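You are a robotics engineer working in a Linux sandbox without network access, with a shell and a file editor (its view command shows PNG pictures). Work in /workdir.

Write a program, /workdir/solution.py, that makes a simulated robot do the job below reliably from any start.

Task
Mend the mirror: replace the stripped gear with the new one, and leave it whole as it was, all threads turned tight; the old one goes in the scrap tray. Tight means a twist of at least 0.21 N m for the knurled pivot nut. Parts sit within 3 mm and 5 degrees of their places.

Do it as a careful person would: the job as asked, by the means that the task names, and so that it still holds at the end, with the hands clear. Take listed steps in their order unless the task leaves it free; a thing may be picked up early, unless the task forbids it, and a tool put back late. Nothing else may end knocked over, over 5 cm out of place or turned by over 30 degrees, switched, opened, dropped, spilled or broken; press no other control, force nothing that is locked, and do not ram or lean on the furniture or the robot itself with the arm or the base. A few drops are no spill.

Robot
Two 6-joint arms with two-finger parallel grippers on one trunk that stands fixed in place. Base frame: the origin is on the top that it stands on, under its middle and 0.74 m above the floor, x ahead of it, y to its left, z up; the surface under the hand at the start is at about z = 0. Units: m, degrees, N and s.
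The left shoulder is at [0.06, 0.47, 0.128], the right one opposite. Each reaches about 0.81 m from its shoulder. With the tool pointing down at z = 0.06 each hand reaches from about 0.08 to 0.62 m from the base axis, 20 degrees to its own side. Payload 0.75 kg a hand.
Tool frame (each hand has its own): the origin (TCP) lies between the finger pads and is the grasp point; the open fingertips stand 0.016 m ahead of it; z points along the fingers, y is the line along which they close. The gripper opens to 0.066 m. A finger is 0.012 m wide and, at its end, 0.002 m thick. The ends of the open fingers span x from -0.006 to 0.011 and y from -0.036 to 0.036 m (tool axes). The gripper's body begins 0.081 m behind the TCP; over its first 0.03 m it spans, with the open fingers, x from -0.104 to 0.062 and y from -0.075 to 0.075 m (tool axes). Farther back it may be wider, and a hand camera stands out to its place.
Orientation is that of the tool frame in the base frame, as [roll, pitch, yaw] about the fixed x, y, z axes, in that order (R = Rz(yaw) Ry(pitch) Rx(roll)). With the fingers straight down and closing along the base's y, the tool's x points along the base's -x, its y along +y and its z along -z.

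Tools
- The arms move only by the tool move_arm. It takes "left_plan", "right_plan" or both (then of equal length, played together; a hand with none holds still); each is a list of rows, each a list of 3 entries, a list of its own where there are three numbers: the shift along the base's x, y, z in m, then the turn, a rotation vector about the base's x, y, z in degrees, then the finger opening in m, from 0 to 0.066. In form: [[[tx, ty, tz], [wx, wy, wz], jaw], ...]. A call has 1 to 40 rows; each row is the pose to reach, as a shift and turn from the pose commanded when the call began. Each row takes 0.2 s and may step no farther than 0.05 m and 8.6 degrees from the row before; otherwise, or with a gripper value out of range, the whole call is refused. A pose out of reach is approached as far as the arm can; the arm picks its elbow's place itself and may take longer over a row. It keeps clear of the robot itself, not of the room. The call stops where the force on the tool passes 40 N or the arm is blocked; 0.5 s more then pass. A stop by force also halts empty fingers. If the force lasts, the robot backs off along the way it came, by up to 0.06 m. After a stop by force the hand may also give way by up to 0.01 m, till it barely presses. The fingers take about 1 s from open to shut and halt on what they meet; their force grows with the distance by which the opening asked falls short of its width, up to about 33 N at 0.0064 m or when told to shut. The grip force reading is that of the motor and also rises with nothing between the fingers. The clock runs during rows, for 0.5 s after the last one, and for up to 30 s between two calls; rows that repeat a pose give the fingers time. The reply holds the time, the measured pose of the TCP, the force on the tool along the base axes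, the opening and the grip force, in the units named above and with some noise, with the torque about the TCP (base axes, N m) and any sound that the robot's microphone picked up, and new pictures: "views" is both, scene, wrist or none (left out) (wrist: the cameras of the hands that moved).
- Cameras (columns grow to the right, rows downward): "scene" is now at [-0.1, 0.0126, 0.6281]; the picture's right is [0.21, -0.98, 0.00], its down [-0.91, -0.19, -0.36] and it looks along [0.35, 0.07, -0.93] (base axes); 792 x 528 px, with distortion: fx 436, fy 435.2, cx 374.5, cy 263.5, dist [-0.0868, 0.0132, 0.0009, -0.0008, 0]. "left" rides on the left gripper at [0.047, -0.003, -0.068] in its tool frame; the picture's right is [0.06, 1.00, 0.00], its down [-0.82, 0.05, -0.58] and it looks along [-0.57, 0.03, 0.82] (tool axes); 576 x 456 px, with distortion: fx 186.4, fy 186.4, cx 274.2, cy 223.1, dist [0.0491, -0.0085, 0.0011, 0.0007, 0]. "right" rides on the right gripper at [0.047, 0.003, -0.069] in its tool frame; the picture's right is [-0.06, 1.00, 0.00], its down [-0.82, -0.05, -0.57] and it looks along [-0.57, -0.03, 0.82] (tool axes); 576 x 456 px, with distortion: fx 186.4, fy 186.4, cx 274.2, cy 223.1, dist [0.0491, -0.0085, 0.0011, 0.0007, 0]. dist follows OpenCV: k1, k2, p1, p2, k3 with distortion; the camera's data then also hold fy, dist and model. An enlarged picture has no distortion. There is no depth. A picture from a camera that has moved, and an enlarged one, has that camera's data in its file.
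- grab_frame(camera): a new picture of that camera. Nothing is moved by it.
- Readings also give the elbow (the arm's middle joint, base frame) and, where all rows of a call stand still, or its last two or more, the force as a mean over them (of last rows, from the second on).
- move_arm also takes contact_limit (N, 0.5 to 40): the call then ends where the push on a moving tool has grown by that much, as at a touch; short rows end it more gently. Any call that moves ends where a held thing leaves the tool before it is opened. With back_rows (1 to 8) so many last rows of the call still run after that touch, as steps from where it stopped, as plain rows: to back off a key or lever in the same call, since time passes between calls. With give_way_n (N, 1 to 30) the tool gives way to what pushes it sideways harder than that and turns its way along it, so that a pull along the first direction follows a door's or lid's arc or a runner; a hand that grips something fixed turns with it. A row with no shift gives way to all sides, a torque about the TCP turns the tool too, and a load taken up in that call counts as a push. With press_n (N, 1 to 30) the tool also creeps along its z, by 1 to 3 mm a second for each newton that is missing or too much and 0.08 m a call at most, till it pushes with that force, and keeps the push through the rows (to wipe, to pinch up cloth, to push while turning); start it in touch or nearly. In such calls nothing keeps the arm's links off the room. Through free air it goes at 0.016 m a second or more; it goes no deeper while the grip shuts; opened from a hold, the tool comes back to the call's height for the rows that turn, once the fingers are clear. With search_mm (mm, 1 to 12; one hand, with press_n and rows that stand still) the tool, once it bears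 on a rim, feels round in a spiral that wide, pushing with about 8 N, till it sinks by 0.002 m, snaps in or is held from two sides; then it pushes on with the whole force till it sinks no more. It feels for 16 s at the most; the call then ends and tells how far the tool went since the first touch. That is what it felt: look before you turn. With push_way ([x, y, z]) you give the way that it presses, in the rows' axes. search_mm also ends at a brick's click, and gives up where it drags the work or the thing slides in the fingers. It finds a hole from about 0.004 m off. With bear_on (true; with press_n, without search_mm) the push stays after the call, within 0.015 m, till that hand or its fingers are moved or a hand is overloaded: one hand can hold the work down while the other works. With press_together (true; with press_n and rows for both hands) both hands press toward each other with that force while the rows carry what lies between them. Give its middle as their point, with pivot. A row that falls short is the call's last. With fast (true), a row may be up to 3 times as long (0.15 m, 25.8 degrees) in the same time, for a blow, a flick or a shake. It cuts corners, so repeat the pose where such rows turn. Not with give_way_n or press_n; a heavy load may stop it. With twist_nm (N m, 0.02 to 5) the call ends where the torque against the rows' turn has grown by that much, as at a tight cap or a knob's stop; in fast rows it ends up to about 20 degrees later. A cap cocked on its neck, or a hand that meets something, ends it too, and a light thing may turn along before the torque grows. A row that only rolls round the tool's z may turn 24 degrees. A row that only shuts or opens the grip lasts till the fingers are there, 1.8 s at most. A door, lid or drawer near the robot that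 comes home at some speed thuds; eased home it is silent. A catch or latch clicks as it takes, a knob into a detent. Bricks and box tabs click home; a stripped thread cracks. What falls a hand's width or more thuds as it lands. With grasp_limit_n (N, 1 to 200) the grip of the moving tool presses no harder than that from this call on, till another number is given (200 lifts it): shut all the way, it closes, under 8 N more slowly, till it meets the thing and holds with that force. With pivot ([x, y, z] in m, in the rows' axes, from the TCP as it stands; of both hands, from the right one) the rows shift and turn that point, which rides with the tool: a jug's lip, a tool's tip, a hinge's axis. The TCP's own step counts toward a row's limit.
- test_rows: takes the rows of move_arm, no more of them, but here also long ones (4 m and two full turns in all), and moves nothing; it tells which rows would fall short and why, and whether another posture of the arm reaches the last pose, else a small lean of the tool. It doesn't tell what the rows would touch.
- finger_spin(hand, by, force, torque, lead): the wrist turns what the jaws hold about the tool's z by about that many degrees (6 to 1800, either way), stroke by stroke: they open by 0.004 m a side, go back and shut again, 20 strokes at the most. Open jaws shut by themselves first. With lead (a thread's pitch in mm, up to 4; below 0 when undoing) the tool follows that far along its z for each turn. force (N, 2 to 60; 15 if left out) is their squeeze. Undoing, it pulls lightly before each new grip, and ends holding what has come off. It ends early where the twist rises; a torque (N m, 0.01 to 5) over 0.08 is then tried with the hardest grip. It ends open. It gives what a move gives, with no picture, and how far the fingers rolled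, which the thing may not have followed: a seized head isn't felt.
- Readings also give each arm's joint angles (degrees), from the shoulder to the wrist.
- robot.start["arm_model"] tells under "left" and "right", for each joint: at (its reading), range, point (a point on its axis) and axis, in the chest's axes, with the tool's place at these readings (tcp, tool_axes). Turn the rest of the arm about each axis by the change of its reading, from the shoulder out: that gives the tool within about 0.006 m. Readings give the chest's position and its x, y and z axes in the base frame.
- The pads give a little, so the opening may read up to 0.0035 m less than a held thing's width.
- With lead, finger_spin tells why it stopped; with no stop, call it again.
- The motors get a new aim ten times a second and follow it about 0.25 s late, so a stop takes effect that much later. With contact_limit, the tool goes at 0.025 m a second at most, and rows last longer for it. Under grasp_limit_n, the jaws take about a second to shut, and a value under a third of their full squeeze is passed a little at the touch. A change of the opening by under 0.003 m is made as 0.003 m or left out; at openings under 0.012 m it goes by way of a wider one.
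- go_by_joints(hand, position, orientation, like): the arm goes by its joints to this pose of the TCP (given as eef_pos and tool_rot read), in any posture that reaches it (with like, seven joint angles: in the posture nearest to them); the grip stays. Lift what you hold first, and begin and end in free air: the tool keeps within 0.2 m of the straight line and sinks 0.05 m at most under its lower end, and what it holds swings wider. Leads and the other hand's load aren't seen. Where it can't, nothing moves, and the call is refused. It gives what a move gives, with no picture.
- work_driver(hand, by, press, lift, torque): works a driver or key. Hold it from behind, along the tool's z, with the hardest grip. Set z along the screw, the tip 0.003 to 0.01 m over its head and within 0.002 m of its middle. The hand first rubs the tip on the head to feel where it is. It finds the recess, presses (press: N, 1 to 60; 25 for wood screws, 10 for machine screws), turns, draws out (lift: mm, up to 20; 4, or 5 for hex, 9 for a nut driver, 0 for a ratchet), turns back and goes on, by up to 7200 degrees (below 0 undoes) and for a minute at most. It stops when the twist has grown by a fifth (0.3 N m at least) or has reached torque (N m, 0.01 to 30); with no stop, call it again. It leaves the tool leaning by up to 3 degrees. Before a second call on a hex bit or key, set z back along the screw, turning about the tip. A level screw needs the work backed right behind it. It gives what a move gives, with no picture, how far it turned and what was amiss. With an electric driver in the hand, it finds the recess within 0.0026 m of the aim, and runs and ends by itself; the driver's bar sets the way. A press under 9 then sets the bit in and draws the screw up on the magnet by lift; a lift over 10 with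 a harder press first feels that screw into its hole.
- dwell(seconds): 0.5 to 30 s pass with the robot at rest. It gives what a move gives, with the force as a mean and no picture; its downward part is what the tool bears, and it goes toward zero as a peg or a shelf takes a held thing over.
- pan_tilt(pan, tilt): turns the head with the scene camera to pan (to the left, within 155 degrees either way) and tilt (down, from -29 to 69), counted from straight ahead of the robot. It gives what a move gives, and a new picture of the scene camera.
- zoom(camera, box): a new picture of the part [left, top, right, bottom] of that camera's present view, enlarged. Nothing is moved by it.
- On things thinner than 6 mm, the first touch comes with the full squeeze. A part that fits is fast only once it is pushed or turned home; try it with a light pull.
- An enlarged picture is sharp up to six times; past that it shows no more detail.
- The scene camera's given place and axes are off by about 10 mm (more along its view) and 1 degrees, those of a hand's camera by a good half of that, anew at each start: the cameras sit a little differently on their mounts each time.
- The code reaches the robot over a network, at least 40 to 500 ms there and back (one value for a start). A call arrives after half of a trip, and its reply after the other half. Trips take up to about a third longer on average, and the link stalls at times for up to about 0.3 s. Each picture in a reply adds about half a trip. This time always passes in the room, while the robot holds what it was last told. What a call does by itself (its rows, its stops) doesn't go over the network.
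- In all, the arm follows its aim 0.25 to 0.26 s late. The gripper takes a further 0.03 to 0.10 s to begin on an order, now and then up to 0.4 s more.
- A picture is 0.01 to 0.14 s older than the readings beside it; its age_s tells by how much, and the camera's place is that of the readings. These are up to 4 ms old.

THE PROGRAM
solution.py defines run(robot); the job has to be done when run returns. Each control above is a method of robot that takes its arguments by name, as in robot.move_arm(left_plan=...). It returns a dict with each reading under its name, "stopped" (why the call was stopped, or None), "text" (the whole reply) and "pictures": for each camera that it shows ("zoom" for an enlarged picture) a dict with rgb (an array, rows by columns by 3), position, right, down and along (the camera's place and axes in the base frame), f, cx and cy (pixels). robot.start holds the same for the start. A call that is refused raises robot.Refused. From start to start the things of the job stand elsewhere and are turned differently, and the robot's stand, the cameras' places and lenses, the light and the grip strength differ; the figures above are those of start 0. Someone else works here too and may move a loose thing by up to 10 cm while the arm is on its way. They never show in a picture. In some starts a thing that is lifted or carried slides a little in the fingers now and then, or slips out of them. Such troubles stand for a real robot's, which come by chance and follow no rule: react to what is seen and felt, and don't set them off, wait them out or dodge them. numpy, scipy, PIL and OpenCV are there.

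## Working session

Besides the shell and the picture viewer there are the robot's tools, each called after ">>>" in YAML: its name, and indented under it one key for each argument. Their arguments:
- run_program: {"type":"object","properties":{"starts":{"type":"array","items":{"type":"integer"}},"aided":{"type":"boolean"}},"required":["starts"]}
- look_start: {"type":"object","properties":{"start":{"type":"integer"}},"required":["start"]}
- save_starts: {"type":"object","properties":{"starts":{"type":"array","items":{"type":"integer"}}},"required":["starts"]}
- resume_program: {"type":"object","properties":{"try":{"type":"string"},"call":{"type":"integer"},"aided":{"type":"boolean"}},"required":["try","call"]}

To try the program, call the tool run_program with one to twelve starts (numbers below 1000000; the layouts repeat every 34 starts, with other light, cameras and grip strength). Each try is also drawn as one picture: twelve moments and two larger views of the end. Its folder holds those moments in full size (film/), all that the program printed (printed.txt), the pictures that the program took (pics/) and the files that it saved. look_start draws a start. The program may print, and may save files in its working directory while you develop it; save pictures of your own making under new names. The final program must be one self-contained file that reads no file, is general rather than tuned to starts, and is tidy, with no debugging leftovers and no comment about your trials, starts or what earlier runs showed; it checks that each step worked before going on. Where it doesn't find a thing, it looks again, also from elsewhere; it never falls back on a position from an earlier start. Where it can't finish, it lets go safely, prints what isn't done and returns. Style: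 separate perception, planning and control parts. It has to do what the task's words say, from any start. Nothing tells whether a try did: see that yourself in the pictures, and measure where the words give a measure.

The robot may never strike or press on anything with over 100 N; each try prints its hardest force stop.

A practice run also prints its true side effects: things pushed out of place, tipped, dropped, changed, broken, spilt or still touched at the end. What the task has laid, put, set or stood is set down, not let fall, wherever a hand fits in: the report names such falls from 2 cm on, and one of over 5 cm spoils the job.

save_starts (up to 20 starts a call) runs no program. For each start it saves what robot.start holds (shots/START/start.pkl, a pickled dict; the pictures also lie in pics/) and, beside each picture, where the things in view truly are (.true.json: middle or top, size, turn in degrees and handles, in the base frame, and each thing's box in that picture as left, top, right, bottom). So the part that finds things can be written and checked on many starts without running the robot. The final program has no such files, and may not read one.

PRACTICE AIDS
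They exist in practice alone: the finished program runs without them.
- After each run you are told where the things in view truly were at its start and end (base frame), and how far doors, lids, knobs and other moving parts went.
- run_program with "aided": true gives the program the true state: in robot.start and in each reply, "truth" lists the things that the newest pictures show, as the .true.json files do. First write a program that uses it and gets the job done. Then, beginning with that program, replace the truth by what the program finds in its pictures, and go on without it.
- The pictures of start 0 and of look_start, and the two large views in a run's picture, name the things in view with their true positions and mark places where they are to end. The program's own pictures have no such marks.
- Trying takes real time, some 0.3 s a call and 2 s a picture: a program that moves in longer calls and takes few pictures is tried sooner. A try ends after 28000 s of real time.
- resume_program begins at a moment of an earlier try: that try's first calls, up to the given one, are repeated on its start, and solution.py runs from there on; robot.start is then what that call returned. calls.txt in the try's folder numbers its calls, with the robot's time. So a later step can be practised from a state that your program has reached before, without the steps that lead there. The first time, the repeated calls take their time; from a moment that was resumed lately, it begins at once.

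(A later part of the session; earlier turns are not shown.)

```bash
cd /workdir; cat src/e1_arm.py src/e2_hand.py
```

```text
# ======================================================================================
# Control
# ======================================================================================

class Link:
    """The robot's controls, with the newest readings and the sounds that came back from them."""

    def __init__(self, robot):
        self.robot = robot
        self.readings = dict(robot.start)
        self.sounds = ""

    def call(self, control, **arguments):
        try:
            reply = getattr(self.robot, control)(**arguments)
        except self.robot.Refused as refusal:
            raise Trouble(f"{control} was refused: {refusal}") from refusal
        self.readings.update(reply)
        self.sounds += str(reply.get("heard") or "")
        return reply


class Arm:
    """One arm with its gripper and camera. Poses and joint angles here are the true ones.

    The motors read each joint off by an offset, which pictures of the mirror reveal. Each
    joint also rests off its aim by a sag, and trails it by its friction while it moves.
    """

    FRICTION = np.array([0.15, 0.60, 0.38, 0.16, 0.18, 0.13]) * DEG
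    STILL = np.array([0.03, 0.05, 0.04, 0.06, 0.05, 0.15]) * DEG
    MOST_ROWS = 40

    def __init__(self, link, name):
        self.link, self.name = link, name
        self.chain = Kinematics(1 if name == "left" else -1)
        self.aim, self.anchored = self.read_pose, False
        self.jaw = WIDE_OPEN
        self.offsets = np.zeros(6)
        self.sag = np.zeros(6)
        self.lens = Shot(link.call("grab_frame", camera=name)["pictures"][name])
        self.given_mount = inverse(self.read_pose) @ self.lens.frame
        self.mount = self.given_mount

    # ---- Readings

    def reading(self, what):
        return np.array(self.link.readings[f"{self.name}_{what}"], float)

    @property
    def read_pose(self):
        axes = Rotation.from_euler("xyz", self.reading("tool_rot"), degrees=True).as_matrix()
        return pose(self.reading("eef_pos"), axes)

    @property
    def joints(self):
        return self.chain.joints(self.read_pose) + self.offsets

    @property
    def pose(self):
        return self.chain.tool(self.joints)

    @property
    def gap(self):
        return float(self.reading("finger_gap"))

    @property
    def push(self):
        """The upward force on the tool; the joints' friction adds a few newtons to it."""
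        return float(self.reading("contact_force")[2])

    @property
    def twist(self):
        """The torque on the tool about the vertical; it is above zero against tightening a nut."""
        return float(self.reading("ft_torque")[2])

    # ---- Pictures

    def look(self, points=None):
        """A shot from the hand's camera: the whole view, or enlarged around some points."""
        if points is None:
            picture = self.link.call("grab_frame", camera=self.name)["pictures"][self.name]
        else:
            self.lens.frame = self.pose @ self.mount
            picture = self.link.call("zoom", camera=self.name, box=zoom_box(self.lens, points))["pictures"]["zoom"]
        read = self.chain.joints(Shot.given_frame(picture) @ inverse(self.given_mount))
        tool = self.chain.tool(read + self.offsets)
        shot = Shot(picture, tool @ self.mount)
        mask_fingers(shot, tool, self.gap)
        return shot

    def calibrate_camera(self):
        """Find how the camera sits on the hand from what it sees of the fingers."""
        shots, gaps = [], []
        for gap in (WIDE_OPEN, 0.028):
            if gap < WIDE_OPEN:
                self.set_jaw(gap)
            shot = self.look(place(self.pose, grid([-0.022, 0.016], [-0.04, 0.04], [-0.005, TIP_AHEAD])))
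            shot.frame, shot.free[:] = self.given_mount, True
            shots.append(shot)
            gaps.append(self.gap)
        self.jaw = WIDE_OPEN
        fit = find_fingers(shots, gaps)
        if fit.support > 0.7:
            self.mount = inverse(fit.frame) @ self.given_mount
        return fit.support > 0.7

    # ---- Motion

    def send(self, aims, **options):
        """Play aims given as read poses; returns why the robot stopped, if it did."""
        for first in range(0, len(aims), self.MOST_ROWS):
            batch = aims[first:first + self.MOST_ROWS]
            steps = [difference(aim, self.aim) for aim in batch]
            rows = [[step[3:].tolist(), (step[:3] / DEG).tolist(), self.jaw] for step in steps]
            stopped = self.link.call("move_arm", **{f"{self.name}_plan": rows}, **options)["stopped"]
            self.aim = self.read_pose if stopped else batch[-1]
            if stopped:
                self.anchored = False
                return stopped
        return None

    def aim_for(self, joints, moving=0):
        reach = np.hypot(*(self.chain.links(joints)[1] - self.chain.shoulder)[:2])
        weight = np.array([0, -2.1 * reach, -0.45, 0, 0, 0]) * DEG
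        return self.chain.tool(joints - self.offsets + weight + self.sag + moving * self.FRICTION)

    def anchor(self):
        """Command the present pose outright, since rows count from a command that is not read back."""
        aim = self.aim_for(self.joints)
        self.link.call("go_by_joints", hand=self.name, position=aim[:3, 3].tolist(),
                       orientation=Rotation.from_matrix(aim[:3, :3]).as_euler("xyz", degrees=True).tolist(),
                       like=self.reading("joint angles").tolist())
        self.aim, self.anchored = aim, True

    def follow(self, path, pace=0.035, free=True, **options):
        """Move along a path of joint angles, at most pace metres a row.

        In free air, what the joints then miss corrects their sag. Against something it is the push.
        """
        rows = paced(self.chain, path, pace)
        aims, moving, turned_at = [], np.zeros(6), rows[0].copy()
        for joints in rows[1:]:
            gone = abs(joints - turned_at) > self.STILL
            moving = np.where(gone, np.sign(joints - turned_at), moving)
            turned_at = np.where(gone, joints, turned_at)
            aims.append(self.aim_for(joints, moving))
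        if free:
            aims += [aims[-1], self.aim_for(rows[-1])]
        stopped = self.send(aims, **options)
        if free and not stopped:
            self.sag += np.clip(0.5 * (rows[-1] - self.joints) * abs(moving), -0.3 * DEG, 0.3 * DEG)
        return stopped

    def line_to(self, goal, pace=0.02, **options):
        return self.follow(straight_path(self.chain, self.pose, goal), pace, **options)

    def settle(self, goal, within=0.0006, tries=5):
        """Correct the pose until it is this near the goal sideways, and nearly so in height."""
        for _ in range(tries):
            miss = difference(goal, self.pose)
            if length(miss[3:5]) < within and abs(miss[5]) < 2 * within and length(miss[:3]) < 12 * within:
                return True
            if self.line_to(goal):
                break
        return False

    def set_jaw(self, opening, **options):
        self.jaw = float(np.clip(opening, 0.0, WIDE_OPEN))
        return self.send([self.aim], **options)


class Hand(Arm):
    """An arm at work on the bench. grip is the pose of its load in the tool's frame."""

    FULL_GRIP = 200
    TOUCH, FIRM = 9.0, 16.0

    def __init__(self, link, name, bench):
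        super().__init__(link, name)
        self.bench, self.partner = bench, None
        self.load, self.grip = None, None
        self.resting, self.calibrated = False, False

    @property
    def shape(self):
        return hand_points(self.jaw) if self.load is None else loaded_shape(self.load, self.grip, self.gap)

    @property
    def hulls(self):
        """Sets of points that enclose the arm's links, the hand and its load."""
        elbow, wrist, tool = self.chain.links(self.joints)
        spine = [self.chain.shoulder, elbow, wrist, place(tool, [0, 0, -0.12])]
        return [rounded(ends, 0.06) for ends in zip(spine, spine[1:])] + [rounded(place(tool, self.shape), 0.012)]

    # ---- Moving

    def send(self, aims, **options):
        stopped = super().send(aims, **options)
        if self.load is not None and not self.spans(self.load):
            part = self.load
            self.bench.last_seen[part] = self.let_go()
            raise Trouble(f"the {part.name} slipped from the fingers")
        return stopped

    def travel(self, goal, to_rest=False):
        """Go to a pose by a clear way, once the other arm is out of the way."""
        if not to_rest:
            self.partner.rest()
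        if not self.anchored:
            self.anchor()
        self.resting = False
        stopped = self.follow(route(self.chain, self.pose, goal, self.shape, self.bench.obstacles()))
        if stopped:
            raise Trouble(f"the {self.name} arm was stopped: {stopped}")
        self.resting = to_rest

    def rest(self):
        if not self.resting:
            self.travel(hanging(self.chain.shoulder + [0.2, 0.0, 0.14], np.pi), to_rest=True)

    def rise(self, height, pace=0.012):
        self.line_to(lifted(self.chain, self.pose, self.pose[2, 3] + height), pace)

    def lower_to(self, goal):
        """Aim down at a pose; returns how far above it the tool stays."""
        self.line_to(goal, 0.006, free=False)
        return self.pose[2, 3] - goal[2, 3]

    def feel_down(self, goal, hardness=TOUCH):
        """Go down toward a pose in short steps until something bears the tool; returns the height left.

        Bearing shows as a rise of the push, and of the height by which the soft arm trails its aim.
        """
        left, strains = self.pose[2, 3] - goal[2, 3], [6.0]
        for aim in np.linspace(left, 0.0, 2 + int(max(0.0, left) / 0.0026))[1:]:
            lag = self.lower_to(raised(goal, aim))
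            strain = self.push + 1500 * lag
            note("feel", round(1e3 * aim, 1), round(1e3 * lag, 1), self.push, quiet=True)
            if strain > np.median(strains) + hardness:
                break
            strains.append(strain)
        return self.pose[2, 3] - goal[2, 3]

    def relax(self):
        """Stop pushing."""
        self.send([self.aim_for(self.joints)])

    def roll_by(self, angle):
        """Turn about the tool's own axis, clockwise as seen from the wrist."""
        shares = np.linspace(0, 1, 2 + int(abs(angle) / (22 * DEG)))[1:]
        self.send([self.aim @ upright([0, 0, 0], share * angle) for share in shares])

    def roll_to(self, roll):
        """Turn about the tool's own axis to this angle of the last joint."""
        self.roll_by(roll - self.offsets[5] - self.chain.joints(self.aim)[5])

    def steady_twist(self, readings=4):
        twists = []
        for _ in range(readings):
            self.link.call("dwell", seconds=0.5)
            twists.append(self.twist)
        return float(np.mean(twists))

    # ---- Holding

    def spans(self, part):
        return -0.0055 < self.gap - 2 * part.radius < 0.0012

    def close_on(self, part, frame, force=FULL_GRIP):
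        """Shut the fingers on a part that stands at this pose."""
        self.set_jaw(0.0, grasp_limit_n=force)
        if not self.spans(part):
            self.set_jaw(part.opening)
            raise Trouble(f"the fingers missed the {part.name}")
        self.load, self.grip = part, inverse(self.pose) @ frame
        self.grip[1, 3] = 0.0

    def let_go(self, opening=None):
        """Open the fingers; returns the pose at which the load stays."""
        part, frame = self.load, self.pose @ self.grip
        self.load = None
        self.set_jaw(opening or part.opening)
        return frame

    # ---- Seeing

    def look(self, points=None, past_load=False):
        shot = super().look(points)
        if past_load and self.load is not None:
            shot.mask_out(place(self.pose @ self.grip, self.load.points))
        return shot

    def see(self, frame, half_width, height):
        """An enlarged shot of the space over a pose."""
        return self.look(place(frame, space_over(half_width, height)), past_load=True)

    def see_load(self):
        """Measure how the load sits in the fingers; returns whether it could be made out."""
        part = self.load
        shot = self.look(place(self.pose @ self.grip, 1.2 * part.points)).within(self.pose)
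        fit = fit_held(shot, part, self.grip)
        note("load", part.name, fit, self.grip)
        if fit.support > 0.5:
            self.grip = fit.frame
        return fit.support > 0.5

    def level_by(self, seen, known, sideways):
        """Work out the joints' offsets from a thing as just seen, whose place is known to within some distance."""
        read, in_tool = self.joints - self.offsets, inverse(self.pose) @ seen
        doubt = np.array([0.1 * DEG, 0.1 * DEG, 1.2 * DEG, sideways, sideways, 0.0005])

        def misses(offsets):
            frame = self.chain.tool(read + offsets) @ in_tool
            return np.r_[difference(frame, known) / doubt, offsets / (1.2 * DEG)]

        self.offsets = least_squares(misses, self.offsets).x
        note("offsets", np.degrees(self.offsets).round(1).tolist())
        return self.pose @ in_tool
```

```bash
cd /workdir; cat src/f1_lookout.py src/f2_porter.py
```

```text
# ======================================================================================
# The job
# ======================================================================================

class Lookout:
    """Keeps what is known of the bench up to date, with the head's camera and the hands' cameras."""

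    TILT = 69

    def __init__(self, link, bench, hands):
        self.link, self.bench, self.hands = link, bench, hands

    def overview(self, pan=0, tilt=TILT):
        shot = Shot(self.link.call("pan_tilt", pan=pan, tilt=tilt)["pictures"]["scene"])
        for hand in self.hands:
            shot.mask_out(*hand.hulls)
        return shot

    def survey(self):
        """Find the mirror and what stands round it."""
        bench = self.bench
        for pan, tilt in ((0, self.TILT), (30, 62), (-30, 62), (0, 50)):
            shot = self.overview(pan, tilt)
            bench.mirror = spot_mirror(shot, bench.mounted)
            if bench.mirror is not None:
                board = spot_board(shot, bench.mirror)
                bench.clutter = [] if board is None else [solid.moved(board) for solid in BOARD]
                self.look_round(shot)
                return
        raise Trouble("the mirror is not to be seen")

    def look_round(self, shot=None):
        """See afresh where the table is bare and where the tray stands."""
        bench, shot = self.bench, shot or self.overview()
        self.note_tray(shot)
        table = spot_bare_table(shot, bench.obstacles())
        bench.table = np.where(table == 0, bench.table, table)

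    def note_tray(self, shot):
        tray = spot_tray(shot, self.bench.mirror)
        if tray is not None:
            self.bench.tray = tray
        return tray is not None

    def calibrate(self, hand, at_post):
        """Learn how the hand's camera sits, and from a view of the mirror how the arm's readings are off."""
        bench, known = self.bench, levelled(self.bench.mirror)
        if hand.calibrated:
            return
        away = np.sign(known[:2, 1] @ known[:2, 3])
        view = hanging([0, 0, 0], np.pi) if at_post else hanging([0, 0.09 * away, 0], away * np.pi / 2)
        hand.travel(lifted(hand.chain, known @ view, 0.28))
        if not hand.calibrate_camera():
            raise Trouble(f"the {hand.name} camera does not show the fingers")
        shot = hand.look(place(known, grid([-0.135, 0.12], [-0.08, 0.08], [0.0, 0.11])))
        fit = find_mirror(shot, known, bench.mounted, 0.03)
        note("find mirror", hand.name, fit, known)
        if fit.support < 0.5:
            raise Trouble(f"the {hand.name} camera does not find the mirror")
        seen = hand.level_by(fit.frame, known, 0.01 if at_post else 0.002)
        if at_post:
            bench.mirror = seen
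            self.sight_post(hand)
            bench.mirror = hand.level_by(bench.mirror, known, 0.01)
        hand.calibrated = True

    def sight_post(self, hand, covered=None):
        """Go over the post and refine the mirror's pose from there; returns the closest shot."""
        bench = self.bench
        covered = COVER in bench.mounted if covered is None else covered
        hand.travel(bench.mirror @ hanging([0.016, 0, 0.21] if covered else [0, 0, 0.18], np.pi))
        shots = [hand.look(place(bench.mirror, grid([-0.10, 0.10], [-0.065, 0.065], [0.01, 0.09])), past_load=True)]
        if not covered:
            shots.append(hand.see(raised(bench.mirror, 0.07), 0.028, 0.075))
        fit = fit_mirror(shots, bench.mirror, bench.mounted)
        note("sight post", "", fit, bench.mirror)
        if fit.support < 0.4:
            raise Trouble("the hand's camera has lost the mirror")
        bench.mirror = fit.frame
        return shots[-1]

    def view_from_hand(self, hand, place_, heading, height):
        hand.jaw = WIDE_OPEN
        hand.travel(lifted(hand.chain, hanging(place_ * [1, 1, 0], heading), height))
        return hand.look(), hand.look

    def view_from_head(self):
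        shot = self.overview()
        self.look_round(shot)
        return shot, lambda points: Shot(
            self.link.call("zoom", camera="scene", box=zoom_box(shot, points))["pictures"]["zoom"])

    def views(self, last_seen):
        """Wide shots of the table, each with the means to enlarge a part of it."""
        hands = sorted((hand for hand in self.hands if hand.load is None), key=lambda hand: hand.resting)
        if last_seen is not None and hands:
            self.calibrate(hands[0], at_post=False)
            yield self.view_from_hand(hands[0], last_seen[:3, 3], heading_of(hands[0].pose), 0.26)
        yield self.view_from_head()
        for hand in hands:
            self.calibrate(hand, at_post=False)
            side = np.sign(hand.chain.shoulder[1])
            for x, y, heading in ((0.30, 0.08, 90), (0.30, 0.30, 90), (0.03, 0.24, 180), (0.20, 0.20, 0)):
                yield self.view_from_hand(hand, np.array([x, side * y, 0]), side * heading * DEG, 0.30)

    def search(self, part):
        """Look for a part where it was last seen, and then all over the table."""
        bench = self.bench
        for shot, enlarge in self.views(bench.last_seen.get(part)):
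            for guess in spot_likely_places(shot, part, bench.obstacles())[:5]:
                close = enlarge(place(guess, space_over(part.body.half[0] + 0.03, part.height)))
                fit = find_part(close, part, guess, 0.025)
                note("search", part.name, fit, guess, guess[:3, 3])
                if fit.support > 0.6:
                    bench.lying[part] = levelled(fit.frame)
                    return
        raise Trouble(f"the {part.name} is not to be found")


class Porter:
    """Moves parts about on the table."""

    def __init__(self, bench, lookout):
        self.bench, self.lookout = bench, lookout

    def set_down(self, hand, tool):
        """Stand the load where it is at this pose of the tool, and draw the hand away."""
        part = hand.load
        hand.line_to(raised(tool, 0.022))
        hand.settle(raised(tool, 0.012), 0.002, 1)
        height = hand.feel_down(raised(tool, -0.024)) - 0.024
        note("rest", part.name, height)
        if not -0.018 < height < 0.010:
            raise Trouble(f"the {part.name} found no flat place to stand on")
        hand.relax()
        self.bench.lying[part] = levelled(hand.let_go())
        hand.rise(part.height + 0.015)

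    def park(self, hand, taker=None, leans=UPRIGHT_ONLY):
        """Stand the load on bare table, where this hand or another can take it again."""
        self.lookout.look_round()
        tool = plan_parking(self.bench, hand.chain, hand.load, hand.grip, taker and taker.chain, leans)
        frame = tool @ hand.grip
        hand.travel(raised(tool, 0.04))
        hand.see_load()
        self.set_down(hand, frame @ inverse(hand.grip))

    def pick_up(self, hand, part, leans):
        """Take a part from the table, looking at it twice on the way down."""
        bench = self.bench
        hand.jaw = part.opening
        tool = plan_grasp(hand.chain, part, bench.lying[part], bench.obstacles(part), leans).tool
        hand.travel(lifted(hand.chain, tool, tool[2, 3] + 0.09))
        for within in (0.025, 0.008):
            frame = bench.lying[part]
            fit = find_part(hand.see(frame, part.body.half[0] + within, part.height), part, frame, within)
            note("find", part.name, fit, frame)
            if fit.support < 0.5:
                bench.lose(part)
                raise Trouble(f"the {part.name} is not where it was")
            bench.lying[part] = upright(fit.frame[:3, 3], heading_of(fit.frame if part is COVER else frame))
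            tool = bench.lying[part] @ inverse(frame) @ tool
            if clearances(hand.chain, [hand.chain.joints(tool)], hand.shape, bench.obstacles(part))[0] < 0.001:
                raise Trouble(f"the hand has no room at the {part.name}")
            hand.line_to(raised(tool, part.height - part.grip_height + 0.012))
        hand.line_to(tool, 0.008)
        hand.settle(tool, 0.0008, 2)
        hand.close_on(part, upright(fit.frame[:3, 3], heading_of(fit.frame)))
        del bench.lying[part]
        hand.rise(0.025)
        hand.see_load()

    def fetch(self, hand, part, leans=UPRIGHT_ONLY):
        """Get a part into this hand; where it cannot take it as it stands, it is first moved to a better place."""
        bench = self.bench

        def grasp(taker, allowed):
            return plan_grasp(taker.chain, part, bench.lying[part], bench.obstacles(part), allowed)

        if hand.partner.load is not part and grasp(hand, leans).room < LEAST_ROOM:
            carrier = max((hand, hand.partner), key=lambda carrier: grasp(carrier, ANY_LEAN).merit)
            if grasp(carrier, ANY_LEAN).room < 0.001:
                bench.lose(part)
                raise Trouble(f"no hand can get at the {part.name}")
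            self.lookout.calibrate(carrier, at_post=False)
            self.pick_up(carrier, part, ANY_LEAN)
        for carrier in (hand, hand.partner):
            if carrier.load is part:
                self.park(carrier, hand, leans)
        self.lookout.calibrate(hand, at_post=False)
        self.pick_up(hand, part, leans)

    def lay_in_tray(self, hand):
        """Lay the load in the tray, which is looked at again from right above, and see that it lies there."""
        bench, part = self.bench, hand.load
        self.lookout.look_round()
        for _ in range(4):
            if bench.tray is None:
                break
            expected, tool = bench.tray, plan_scrapping(bench, hand.chain, part, hand.grip)
            hand.travel(lifted(hand.chain, tool, 0.12))
            if not self.lookout.note_tray(hand.look(past_load=True)):
                bench.tray = None
                hand.rest()
                self.lookout.look_round()
            elif length((bench.tray - expected)[:3, 3]) < 0.025:
                hand.see_load()
                tool = plan_scrapping(bench, hand.chain, part, hand.grip)
                hand.travel(raised(tool, 0.05))
                self.set_down(hand, tool)
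                return self.check_in_tray(hand, part)
        raise Trouble("the scrap tray is not to be found")

    def check_in_tray(self, hand, part):
        bench = self.bench
        hand.rise(0.07)
        self.lookout.note_tray(hand.look())
        bench.lose(part)
        guess = raised(bench.last_seen[part], TRAY_FLOOR)
        fit = find_part(hand.see(guess, part.radius + 0.025, part.height), part, guess, 0.025)
        inside = place(inverse(bench.tray), fit.frame[:3, 3])
        note("in tray", fit, guess, inside)
        if fit.support < 0.5 or np.any(abs(inside) > TRAY.half - [0.012, 0.012, 0.0]):
            raise Trouble(f"the {part.name} is not to be seen in the tray")
```

```bash
cd /workdir; cat src/f3_fitter.py src/g_repair.py; cat dev/rec.py dev/ld.py dev/ed.py dev/show.py dev/state.py dev/t_plan.py
```

```text
class Fitter:
    """Works at the post with one hand."""

    PITCH = 0.00175
    NUT_FREE = 0.127
    NUT_OPENING = 0.042
    LIGHT_GRIP = 12
    AIMED_TWIST, LEAST_TWIST = 0.30, 0.235
    HOPS = [np.zeros(3)] + [about_z(angle) @ [0.002, 0, 0] for angle in np.array([0, 180, 60, 240, 120, 300]) * DEG]

    def __init__(self, hand, bench, lookout):
        self.hand, self.bench, self.lookout = hand, bench, lookout

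    def frame_at(self, part, height):
        """A part's pose at a height on the post."""
        return self.bench.mirror @ raised(part.mounted, height - part.seat)

    @property
    def load_height(self):
        return (inverse(self.bench.mirror) @ self.hand.pose @ self.hand.grip)[2, 3]

    def sight(self, part):
        """Look down on the post with open fingers; returns the height at which the part shows on it, or None."""
        self.hand.jaw = part.opening
        shot = self.lookout.sight_post(self.hand, covered=part is COVER)
        height = height_on_post(shot, self.bench.mirror, part)
        return part.seat if height is not None and abs(height - part.seat) < 0.0025 else height

    # ---- Taking parts off

    def take_off(self, part):
        hand = self.hand
        height = self.sight(part) or part.seat
        frame = self.frame_at(part, height)
        tool = frame @ tool_on(part, np.pi)
        hand.line_to(raised(tool, part.height - part.grip_height + 0.006), 0.015)
        hand.line_to(tool, 0.01)
        if part is NUT:
            self.unscrew(height)
        else:
            hand.settle(tool, 0.0008, 2)
            hand.close_on(part, frame)
        self.bench.mounted.remove(part)
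        hand.rise(POST_TOP + 0.014 - self.load_height, 0.008)
        hand.see_load()

    def regrip_nut(self, roll, height, force):
        """Let go of the nut, turn the hand to a roll angle, and take the nut again."""
        hand, frame = self.hand, self.frame_at(NUT, height)
        if hand.load is not None:
            hand.let_go(self.NUT_OPENING)
        hand.roll_to(roll)
        hand.settle(frame @ tool_on(NUT, heading_of(inverse(frame) @ hand.pose)), 0.0008, 2)
        hand.close_on(NUT, frame, force)

    def nut_comes_up(self):
        """Whether the held nut follows a light pull."""
        hand, start = self.hand, self.hand.pose
        hand.line_to(raised(start, 0.006), 0.003, free=False)
        risen = hand.pose[2, 3] - start[2, 3]
        note("pull", risen, hand.push)
        if risen < 0.0035:
            hand.relax()
        return risen >= 0.0035

    def unscrew(self, height):
        hand = self.hand
        low, high = plan_strokes(hand.chain, hand.pose, self.bench.obstacles(NUT))
        for _ in range(int(12 * 2 * np.pi / (high - low))):
            self.regrip_nut(high, height, hand.FULL_GRIP)
            hand.roll_to(low)
            if hand.twist > -0.22:
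                height = min(self.NUT_FREE, height + (high - low) / (2 * np.pi) * self.PITCH)
            hand.grip = inverse(hand.pose) @ self.frame_at(NUT, height)
            note("stroke", height, hand.twist, quiet=True)
            if height > self.NUT_FREE - 0.002 and self.nut_comes_up():
                return
        raise Trouble("the nut does not come off")

    # ---- Putting parts on

    def tool_for(self, height):
        """The tool's pose that has its load on the post at a height."""
        part, held = self.hand.load, inverse(self.hand.grip)
        heading = 0.0 if part is COVER else np.pi - heading_of(held)
        return self.frame_at(part, height) @ upright([0, 0, 0], heading) @ held

    def holds_squarely(self):
        """Whether the load sits in the fingers well enough to be put on."""
        part, held = self.hand.load, inverse(self.hand.grip)
        miss = difference(held, tool_on(part, heading_of(held)))
        slack = 1.0 if part is NUT else 2.0
        note("square", miss)
        return length(miss[3:5]) < 0.002 * slack and -0.0025 < miss[5] < 0.003 * slack and tilt_of(held) < 4 * DEG * slack

    def bring_over_post(self):
        hand = self.hand
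        hand.travel(self.tool_for(POST_TOP + 0.014))
        hand.see_load()
        return self.holds_squarely()

    def feed_down(self, start, end):
        """Lower the load over the post to a height, trying to the sides where it is held up."""
        hand, height = self.hand, start
        for hop in self.HOPS:
            above = shifted(self.tool_for(height), hop)
            hand.line_to(above, 0.012)
            hand.settle(above, 0.0005, 4)
            hand.feel_down(shifted(self.tool_for(end - 0.010), hop), hand.FIRM)
            note("fed", round(1e3 * (self.load_height - end), 1), hand.push, difference(hand.pose, self.tool_for(self.load_height)))
            if self.load_height < end + 0.0025:
                return
            height = self.load_height + 0.004
        raise Trouble(f"the {hand.load.name} does not go down the post")

    def put_on(self, part):
        hand = self.hand
        if part is NUT:
            self.feed_down(POST_TOP + 0.004, self.NUT_FREE)
            self.screw_on()
        else:
            self.link_sounds = len(hand.link.sounds)
            self.feed_down(0.078 if part is COVER else POST_TOP + 0.004, part.seat)
            hand.relax()
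            self.bench.mounted.append(part)
        hand.let_go()
        hand.line_to(self.frame_at(part, max(POST_TOP, part.seat + part.height) + 0.012) @ tool_on(NUT, heading_of(inverse(self.bench.mirror) @ hand.pose)), 0.015)
        if self.sight(part) not in (None, part.seat):
            raise Trouble(f"the {part.name} is not down on its seat")
        if part is COVER and "snap" not in hand.link.sounds[self.link_sounds:]:
            self.press_cover()

    def screw_on(self):
        """Start the nut under a light push, run it down with a light grip, and tighten it."""
        hand = self.hand
        low, high = plan_strokes(hand.chain, hand.pose, self.bench.obstacles())
        hand.roll_to(high)
        self.bench.mounted.append(NUT)
        height, idle = self.NUT_FREE, []
        hand.relax()
        while height > NUT.seat - 3 * self.PITCH:
            self.regrip_nut(low, max(height, NUT.seat), self.LIGHT_GRIP)
            steps = 1 if height > NUT.seat + 2 * self.PITCH else 4
            for _ in range(steps):
                hand.roll_by((high - low) / steps)
                height -= (high - low) / steps / (2 * np.pi) * self.PITCH
                note("run", height, hand.twist, quiet=True)
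                if len(idle) > 2 and hand.twist > np.median(idle) + 0.09:
                    if self.tighten(low, np.median(idle)):
                        return
                    break
                idle.append(hand.twist)
        raise Trouble("the nut does not get tight")

    def tighten(self, roll, idle):
        """Turn the nut on in small steps with the full grip; returns whether it took the twist that makes it tight."""
        hand, most = self.hand, 0.0
        self.regrip_nut(roll, NUT.seat, hand.FULL_GRIP)
        for _ in range(16):
            hand.roll_by(2 * DEG)
            twist = hand.twist - idle
            if twist > self.LEAST_TWIST - 0.03:
                twist = hand.steady_twist() - idle
                most = max(most, twist)
            note("tighten", twist, float(idle))
            if most > self.AIMED_TWIST:
                break
        return most > self.LEAST_TWIST

    def press_cover(self):
        """Press on the cover with the fingertips until it snaps home."""
        hand, heard = self.hand, len(self.hand.link.sounds)
        hand.jaw = 0.016
        for along in (0.004, 0.028, -0.020):
            top = self.frame_at(COVER, COVER.seat) @ hanging([along, 0, COVER.height + TIP_AHEAD], np.pi)
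            hand.line_to(raised(top, 0.008))
            for depth in np.arange(0.0, 0.024, 0.002):
                hand.lower_to(raised(top, -depth))
                if "snap" in hand.link.sounds[heard:] or hand.push > 32:
                    break
            note("pressed", float(depth), hand.push)
            hand.line_to(raised(top, 0.008), 0.006)
            if "snap" in hand.link.sounds[heard:] and self.sight(COVER) == COVER.seat:
                return
        raise Trouble("the cover does not snap home")


class Repair:
    """The steps of the repair. Each picks up from wherever a failed attempt has left things."""

    ATTEMPTS = 6

    def __init__(self, robot):
        self.link, self.bench = Link(robot), Bench()
        self.hands = [Hand(self.link, name, self.bench) for name in ("left", "right")]
        self.hands[0].partner, self.hands[1].partner = self.hands[::-1]
        self.lookout = Lookout(self.link, self.bench, self.hands)
        self.porter = Porter(self.bench, self.lookout)
        self.fitter = None

    def steps(self):
        yield "look over the bench", self.get_ready
        for part in (COVER, NUT, SPRING, RING, OLD_GEAR):
            yield f"take off the {part.name}", partial(self.remove, part)
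        yield "lay the stripped gear in the scrap tray", self.scrap
        for part in (NEW_GEAR, RING, SPRING, NUT, COVER):
            yield f"put on the {part.name}", partial(self.install, part)
        yield "clear the hands", self.stand_clear

    def get_ready(self):
        if self.fitter is None:
            self.lookout.survey()
            hand = min(self.hands, key=lambda hand: place(inverse(self.bench.mirror), hand.chain.shoulder)[0])
            self.fitter = Fitter(hand, self.bench, self.lookout)
        self.lookout.calibrate(self.fitter.hand, at_post=True)
        self.lookout.search(NEW_GEAR)

    def locate(self, part):
        """Make sure that a part's whereabouts are known; one that fell may have come down on the post."""
        bench = self.bench
        if part in bench.mounted or part in bench.lying or any(hand.load is part for hand in self.hands):
            return
        if length((bench.last_seen[part] - bench.mirror)[:2, 3]) < 0.04 and self.fitter.sight(part):
            bench.mounted.append(part)
        else:
            self.lookout.search(part)

    def remove(self, part):
        hand = self.fitter.hand
        self.locate(part)
        if part in self.bench.mounted:
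            self.fitter.take_off(part)
        if hand.load is part and part is not OLD_GEAR:
            self.porter.park(hand)

    def scrap(self):
        hand = self.fitter.hand.partner
        if self.bench.tray is not None:
            hand = min(self.hands, key=lambda hand: length(hand.chain.shoulder - self.bench.tray[:3, 3]))
        self.remove(OLD_GEAR)
        if hand.load is None:
            self.porter.fetch(hand, OLD_GEAR, ANY_LEAN)
        self.porter.lay_in_tray(hand)

    def install(self, part):
        hand = self.fitter.hand
        self.locate(part)
        if part in self.bench.mounted:
            self.fitter.take_off(part)
        if hand.load is None:
            self.porter.fetch(hand, part)
        if not self.fitter.bring_over_post():
            self.porter.park(hand)
            raise Trouble(f"the {part.name} sat askew in the fingers")
        self.fitter.put_on(part)

    def stand_clear(self):
        for hand in self.hands:
            hand.rest()

    def back_off(self):
        """Draw the hands straight up from whatever they were at; a part that is on the post stays there."""
        for hand in self.hands:
            if not hand.resting:
                hand.anchor()
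                if hand.load in self.bench.mounted:
                    hand.let_go()
                over_post = length((hand.pose - self.bench.mirror)[:2, 3]) < 0.05
                hand.rise(max(0.0, (0.22 if over_post else 0.12) - hand.pose[2, 3]))

    def attempt(self, step):
        for attempts_left in reversed(range(self.ATTEMPTS)):
            try:
                if attempts_left < self.ATTEMPTS - 1 and self.bench.mirror is not None:
                    self.back_off()
                return step()
            except Trouble as trouble:
                note("TROUBLE", trouble)
                if not attempts_left:
                    raise

    def give_up(self):
        """Set down what the hands hold, and take them out of the way."""
        if self.bench.mirror is None:
            return
        with suppress(Trouble):
            self.back_off()
        for hand in self.hands:
            with suppress(Trouble):
                if hand.load is not None:
                    self.porter.park(hand)
                hand.rest()

    def carry_out(self):
        steps = list(self.steps())
        for index, (name, step) in enumerate(steps):
            mark(self, name, index)
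            try:
                self.attempt(step)
            except Trouble as trouble:
                self.give_up()
                print(f"Stopped: {trouble}. Not done: {'; '.join(name for name, _ in steps[index:])}.")
                return
        print("The mirror is mended, and the stripped gear lies in the scrap tray.")


def run(robot):
    Repair(robot).carry_out()


# ---------------- dev recording ----------------
import pickle as _pk, base64 as _b64
np.set_printoptions(precision=4, suppress=True, linewidth=200)
LOG = []; NOTE = []; STATES = {}; TAG = ['']; BASE = [0]
_call = Link.call
def _logged(self, control, **a):
    r = _call(self, control, **a)
    LOG.append((control, a, {k: v for k, v in r.items() if k not in ('pictures', 'text')}, list(r.get('pictures', {}) or {})))
    if r.get('stopped'): note('STOP', str(r['stopped'])[:150])
    if r.get('heard'): note('SOUND', r['heard'])
    return r
Link.call = _logged
_look = Arm.look
def _looked(self, *a, **k):
    s = _look(self, *a, **k); s.call = len(LOG)
    NOTE.append(dict(call=len(LOG), arm=self.name, frame=s.frame.copy(), mount=self.mount.copy(), given=self.given_mount.copy(), gap=self.gap, offsets=self.offsets.copy(), tag=TAG[0], truth=self.link.readings.get('truth'),
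        load=self.load and self.load.name, grip=None if self.load is None else self.grip.copy(), mirror=self.bench.mirror, mounted=[p.name for p in self.bench.mounted], lying={p.name: f for p, f in self.bench.lying.items()}))
    return s
Arm.look = _looked
def dump(): _pk.dump((LOG, NOTE), open('log.pkl', 'wb')); _pk.dump(STATES, open('states.pkl', 'wb'))
def fmt(d): return '%s deg %s mm' % (np.degrees(d[:3]).round(1), (d[3:] * 1e3).round(1))
def truth(link, name):
    for r in [link.robot.start] + [l[2] for l in LOG][::-1][:0]:
        pass
    for r in [l[2] for l in LOG][::-1] + [link.robot.start]:
        for t in r.get('truth') or []:
            if t['name'].endswith(name): return t
FULL = []
def note(*a, quiet=False):
    out = []; a = list(a)
    while a:
        x = a.pop(0)
        if isinstance(x, Fit): out.append('%.2f/%d' % (x.support, x.seen)); out.append(fmt(difference(x.frame, a.pop(0))) if a else '')
        elif isinstance(x, np.ndarray) and x.shape == (6,): out.append(fmt(x))
        elif isinstance(x, float): out.append('%.4f' % x)
        else: out.append(str(x))
    line = '[%d] ' % (len(LOG) + BASE[0]) + ' '.join(out); FULL.append(line)
    if out[0] == 'TROUBLE': print(TAG[0], line)
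_PARTS = {p.name: p for p in (OLD_GEAR, NEW_GEAR, RING, SPRING, NUT, COVER)}
_KEYS = ('aim', 'jaw', 'offsets', 'sag', 'mount', 'grip', 'anchored', 'resting', 'calibrated')
def mark(job, tag, index=0):
    b = job.bench; TAG[0] = tag; FULL.append('== %s call %d t %s' % (tag, len(LOG) + BASE[0], job.link.readings['clock']))
    if job.fitter is None: return
    STATES[len(LOG) + BASE[0]] = _pk.dumps(dict(index=index, fitter=job.fitter.hand.name, mirror=b.mirror, tray=b.tray, clutter=[(s.frame, s.half, s.round, s.bevel) for s in b.clutter], table=b.table.astype(np.int8),
        mounted=[p.name for p in b.mounted], lying={p.name: f for p, f in b.lying.items()},
        hands=[dict({k: getattr(h, k) for k in _KEYS}, load=h.load and h.load.name) for h in job.hands]))
def restore(job, call, text):
    d = _pk.loads(_b64.b64decode(text)); b = job.bench; BASE[0] = call
    b.mirror, b.tray, b.clutter, b.table = d['mirror'], d['tray'], [Solid(*s) for s in d['clutter']], d['table'].astype(int)
    b.mounted = [_PARTS[n] for n in d['mounted']]; b.lying = {_PARTS[n]: f for n, f in d['lying'].items()}
    for h, s in zip(job.hands, d['hands']):
        h.__dict__.update(s); h.load = s['load'] and _PARTS[s['load']]
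        if h.name == d['fitter']: job.fitter = Fitter(h, b, job.lookout)
    return d['index']
def run(robot):
    job = Repair(robot)
    try:
        if 'RESUME' in globals():
            index = restore(job, *RESUME); steps = list(job.steps()); job.steps = lambda: steps[index:globals().get('UNTIL')]
        job.carry_out()
    finally:
        dump(); open('notes.txt', 'w').write('\n'.join(FULL) + '\n')
"""load src modules into one namespace + dev helpers"""
import glob,json,pickle,sys,time
for _f in sorted(glob.glob('/workdir/src/*.py')): exec(compile(open(_f).read(),_f,'exec'))
np.set_printoptions(precision=4,suppress=True,linewidth=180)
def pic(path):
    j=json.load(open(path+'.json')); j['rgb']=cv2.imread(path+'.png')[:,:,::-1].copy(); return j
def rpy(v): return Rotation.from_euler('xyz',v,degrees=True).as_matrix()
def canvas(shot,scale=1,gamma=.7):
    im=(255*(shot.rgb/255.)**gamma).astype(np.uint8); im[~shot.free]=im[~shot.free]//2+np.array([60,0,60],np.uint8)
    return cv2.resize(im,None,fx=scale,fy=scale,interpolation=cv2.INTER_CUBIC)
def dots(im,px,scale=1,col=(0,255,0),r=1):
    for p in px:
        if abs(p).max()<5000: cv2.circle(im,tuple(np.round(((p+.5)*scale-.5)*16).astype(int).tolist()),int(16*r),col,-1,cv2.LINE_AA,4)
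    return im
def sheet(ims,cols,path='/tmp/m.png',labels=None):
    h=max(i.shape[0] for i in ims); w=max(i.shape[1] for i in ims); rows=-(-len(ims)//cols); S=np.zeros((rows*h,cols*w,3),np.uint8)
    for k,i in enumerate(ims):
        if labels: cv2.putText(i,str(labels[k]),(4,14),cv2.FONT_HERSHEY_SIMPLEX,.45,(0,255,255),1,cv2.LINE_AA)
        S[k//cols*h:k//cols*h+i.shape[0],k%cols*w:k%cols*w+i.shape[1]]=i
    cv2.imwrite(path,S[:,:,::-1])
def fmt(d): return '%s deg %s mm'%(np.degrees(d[:3]).round(2),(d[3:]*1e3).round(1))
def load(run):
    "shots taken through Arm.look in a recorded run (matched from the end of the pics folder)"
    LOG,NOTE=pickle.load(open(f'/workdir/runs/{run}/log.pkl','rb')); files=sorted(glob.glob(f'/workdir/runs/{run}/pics/*.png'))
    calls=[i+1 for i,(c,a,r,pics) in enumerate(LOG) for _ in pics]; byc=dict(zip(calls,files[-len(calls):])); out=[]
    for n in NOTE:
        s=Shot(pic(byc[n['call']][:-4]),n['frame']); s.tool=n['frame']@inverse(n['mount']); mask_fingers(s,s.tool,n['gap']); s.n=n; s.name=byc[n['call']].split('/')[-1][:-4]; out.append(s)
    return out
def overlay(s,outline_of,frame,scale=1):
    O,px,n=visible_edges(s,outline_of,frame); im=canvas(s,scale)
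    if len(O):
        off,st=s.edges_near(px,n,O[:,6],2); ok=(st>.02)&(abs(off)<1.2); dots(im,px[ok],scale); dots(im,px[~ok],scale,(255,0,0))
    return im
PARTS={p.name:p for p in(OLD_GEAR,NEW_GEAR,RING,SPRING,NUT,COVER)}
def by_call(run,base=0): return {s.n['call']+base:s for s in load(run)}
QUIET=[False]
def note(*a,quiet=False):
    if not QUIET[0] and not quiet: print('  ',*[('%.2f/%d'%(x.support,x.seen) if isinstance(x,Fit) else '' if isinstance(x,np.ndarray) else '%.4f'%x if isinstance(x,float) else x) for x in a],end='')
def edit(p, *pairs):
    p='/workdir/'+p; s=open(p).read()
    for a,b in pairs:
        if isinstance(a,tuple):
            i=s.index(a[0]); j=s.index(a[1],i) if a[1] else len(s); s=s[:i]+b+s[j:]
        else:
            assert a in s,(p,a); s=s.replace(a,b)
    open(p,'w').write(s)
from ld import *
run=sys.argv[1]; LOG,NOTE=pickle.load(open(f'/workdir/runs/{run}/log.pkl','rb')); base=int(sys.argv[2]); rng=[tuple(map(int,a.split('-'))) for a in sys.argv[3:]]
aim={}; 
for i,(c,a,r,p) in enumerate(LOG):
    n=i+1+base
    if c!='move_arm' and c not in('finger_spin','dwell'): continue
    h='left' if 'left_plan' in a or a.get('hand')=='left' else 'right'
    if any(lo<=n<=hi for lo,hi in rng):
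        rows=a.get(h+'_plan',[[[0]*3,[0]*3,0]]); last=rows[-1]
        print(n,'t%.1f'%r['clock'],len(rows),'d',(np.array(last[0])*1e3).round(1),np.round(last[1],1),'p',(np.array(r[h+'_eef_pos'])*1e3).round(1),'F',r[h+'_contact_force'],'T',r[h+'_ft_torque'][2],'g',r[h+'_finger_gap'],r[h+'_gripper_force'],'roll',r[h+'_joint angles'][-1],{k:v for k,v in a.items() if 'plan' not in k} or '',(r['stopped'] or '')[:40])
import sys,pickle,base64
run,call=sys.argv[1],int(sys.argv[2]); S=pickle.load(open(f'/workdir/runs/{run}/states.pkl','rb'))
open('/workdir/dev/st.py','w').write('RESUME = (%d, %r)\n'%(call,base64.b64encode(S[call]).decode()))
from ld import *
QUIET[0]=True
for s in map(int,sys.argv[1:]):
    T={}
    for c in('scene','left','right'):
        for t in json.load(open(f'../shots/{s}/pics/000_{c}.true.json'))['things']: T[t['name']]=t
    S=Shot(pic(f'../shots/{s}/pics/000_scene')); b=Bench(); b.mirror=spot_mirror(S,[COVER]); B=spot_board(S,b.mirror); b.clutter=[] if B is None else [x.moved(B) for x in BOARD]
    b.tray=spot_tray(S,b.mirror); c=T['drive cover']; b.lying[NEW_GEAR]=b.mirror@pose([.016,0,0])@inverse(upright(np.r_[c['centre'][:2],0],c['yaw']*DEG))@upright(np.r_[T['new gear']['centre'][:2],0]); b.table=spot_bare_table(S,b.obstacles())
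    K=sorted([Kinematics(1),Kinematics(-1)],key=lambda k:place(inverse(b.mirror),k.shoulder)[0]); t0=time.time(); out=[]
    try:
        post=b.mirror@hanging([0,0,.18],np.pi)
        for part in(COVER,NUT,SPRING,RING,OLD_GEAR):
            if part is NUT: out.append(str(np.degrees(plan_strokes(K[0],b.mirror@NUT.mounted@tool_on(NUT,np.pi),b.obstacles(NUT))).round()))
            b.mounted.remove(part); grip=inverse(tool_on(part,np.pi)); tool=plan_parking(b,K[0],part,grip,*((K[1],ANY_LEAN) if part is OLD_GEAR else()))
            route(K[0],b.mirror@raised(part.mounted,.146-part.seat)@tool_on(part,np.pi),raised(tool,.04),loaded_shape(part,grip,2*part.radius),b.obstacles())
            b.lying[part]=levelled(tool@grip); out.append('%.2f,%.2f'%tuple(b.lying[part][:2,3]))
        out.append('put %.0fmm %.0f'%(1e3*clearances(K[0],[K[0].joints(tool)],loaded_shape(OLD_GEAR,grip,.058),b.obstacles(OLD_GEAR))[0],np.degrees(tilt_of(tool))))
        g=plan_grasp(K[1],OLD_GEAR,b.lying[OLD_GEAR],b.obstacles(OLD_GEAR),ANY_LEAN); grip=inverse(g.tool)@b.lying.pop(OLD_GEAR); out.append('take %.0fmm %.0f'%(g.room*1e3,np.degrees(tilt_of(g.tool))))
        tool=plan_scrapping(b,K[1],OLD_GEAR,grip); out.append('tray %.0fmm %.0f/%.0f'%(1e3*clearances(K[1],[K[1].joints(tool)],loaded_shape(OLD_GEAR,grip,.058),b.obstacles())[0],np.degrees(tilt_of(tool)),np.degrees(tilt_of(tool@grip))))
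        route(K[1],raised(g.tool,.025),lifted(K[1],tool,.12),loaded_shape(OLD_GEAR,grip,.04),b.obstacles())
        for part in(NEW_GEAR,RING,SPRING,NUT,COVER):
            g=plan_grasp(K[0],part,b.lying[part],b.obstacles(part)); out.append('%.0f'%(g.room*1e3))
            if g.room<.004: out.append(str([round(1e3*plan_grasp(k,part,b.lying[part],b.obstacles(part),ANY_LEAN).room) for k in K]))
            del b.lying[part]
    except Trouble as e: out.append(str(e))
    print(s,*out,'%.0fs'%(time.time()-t0))
```

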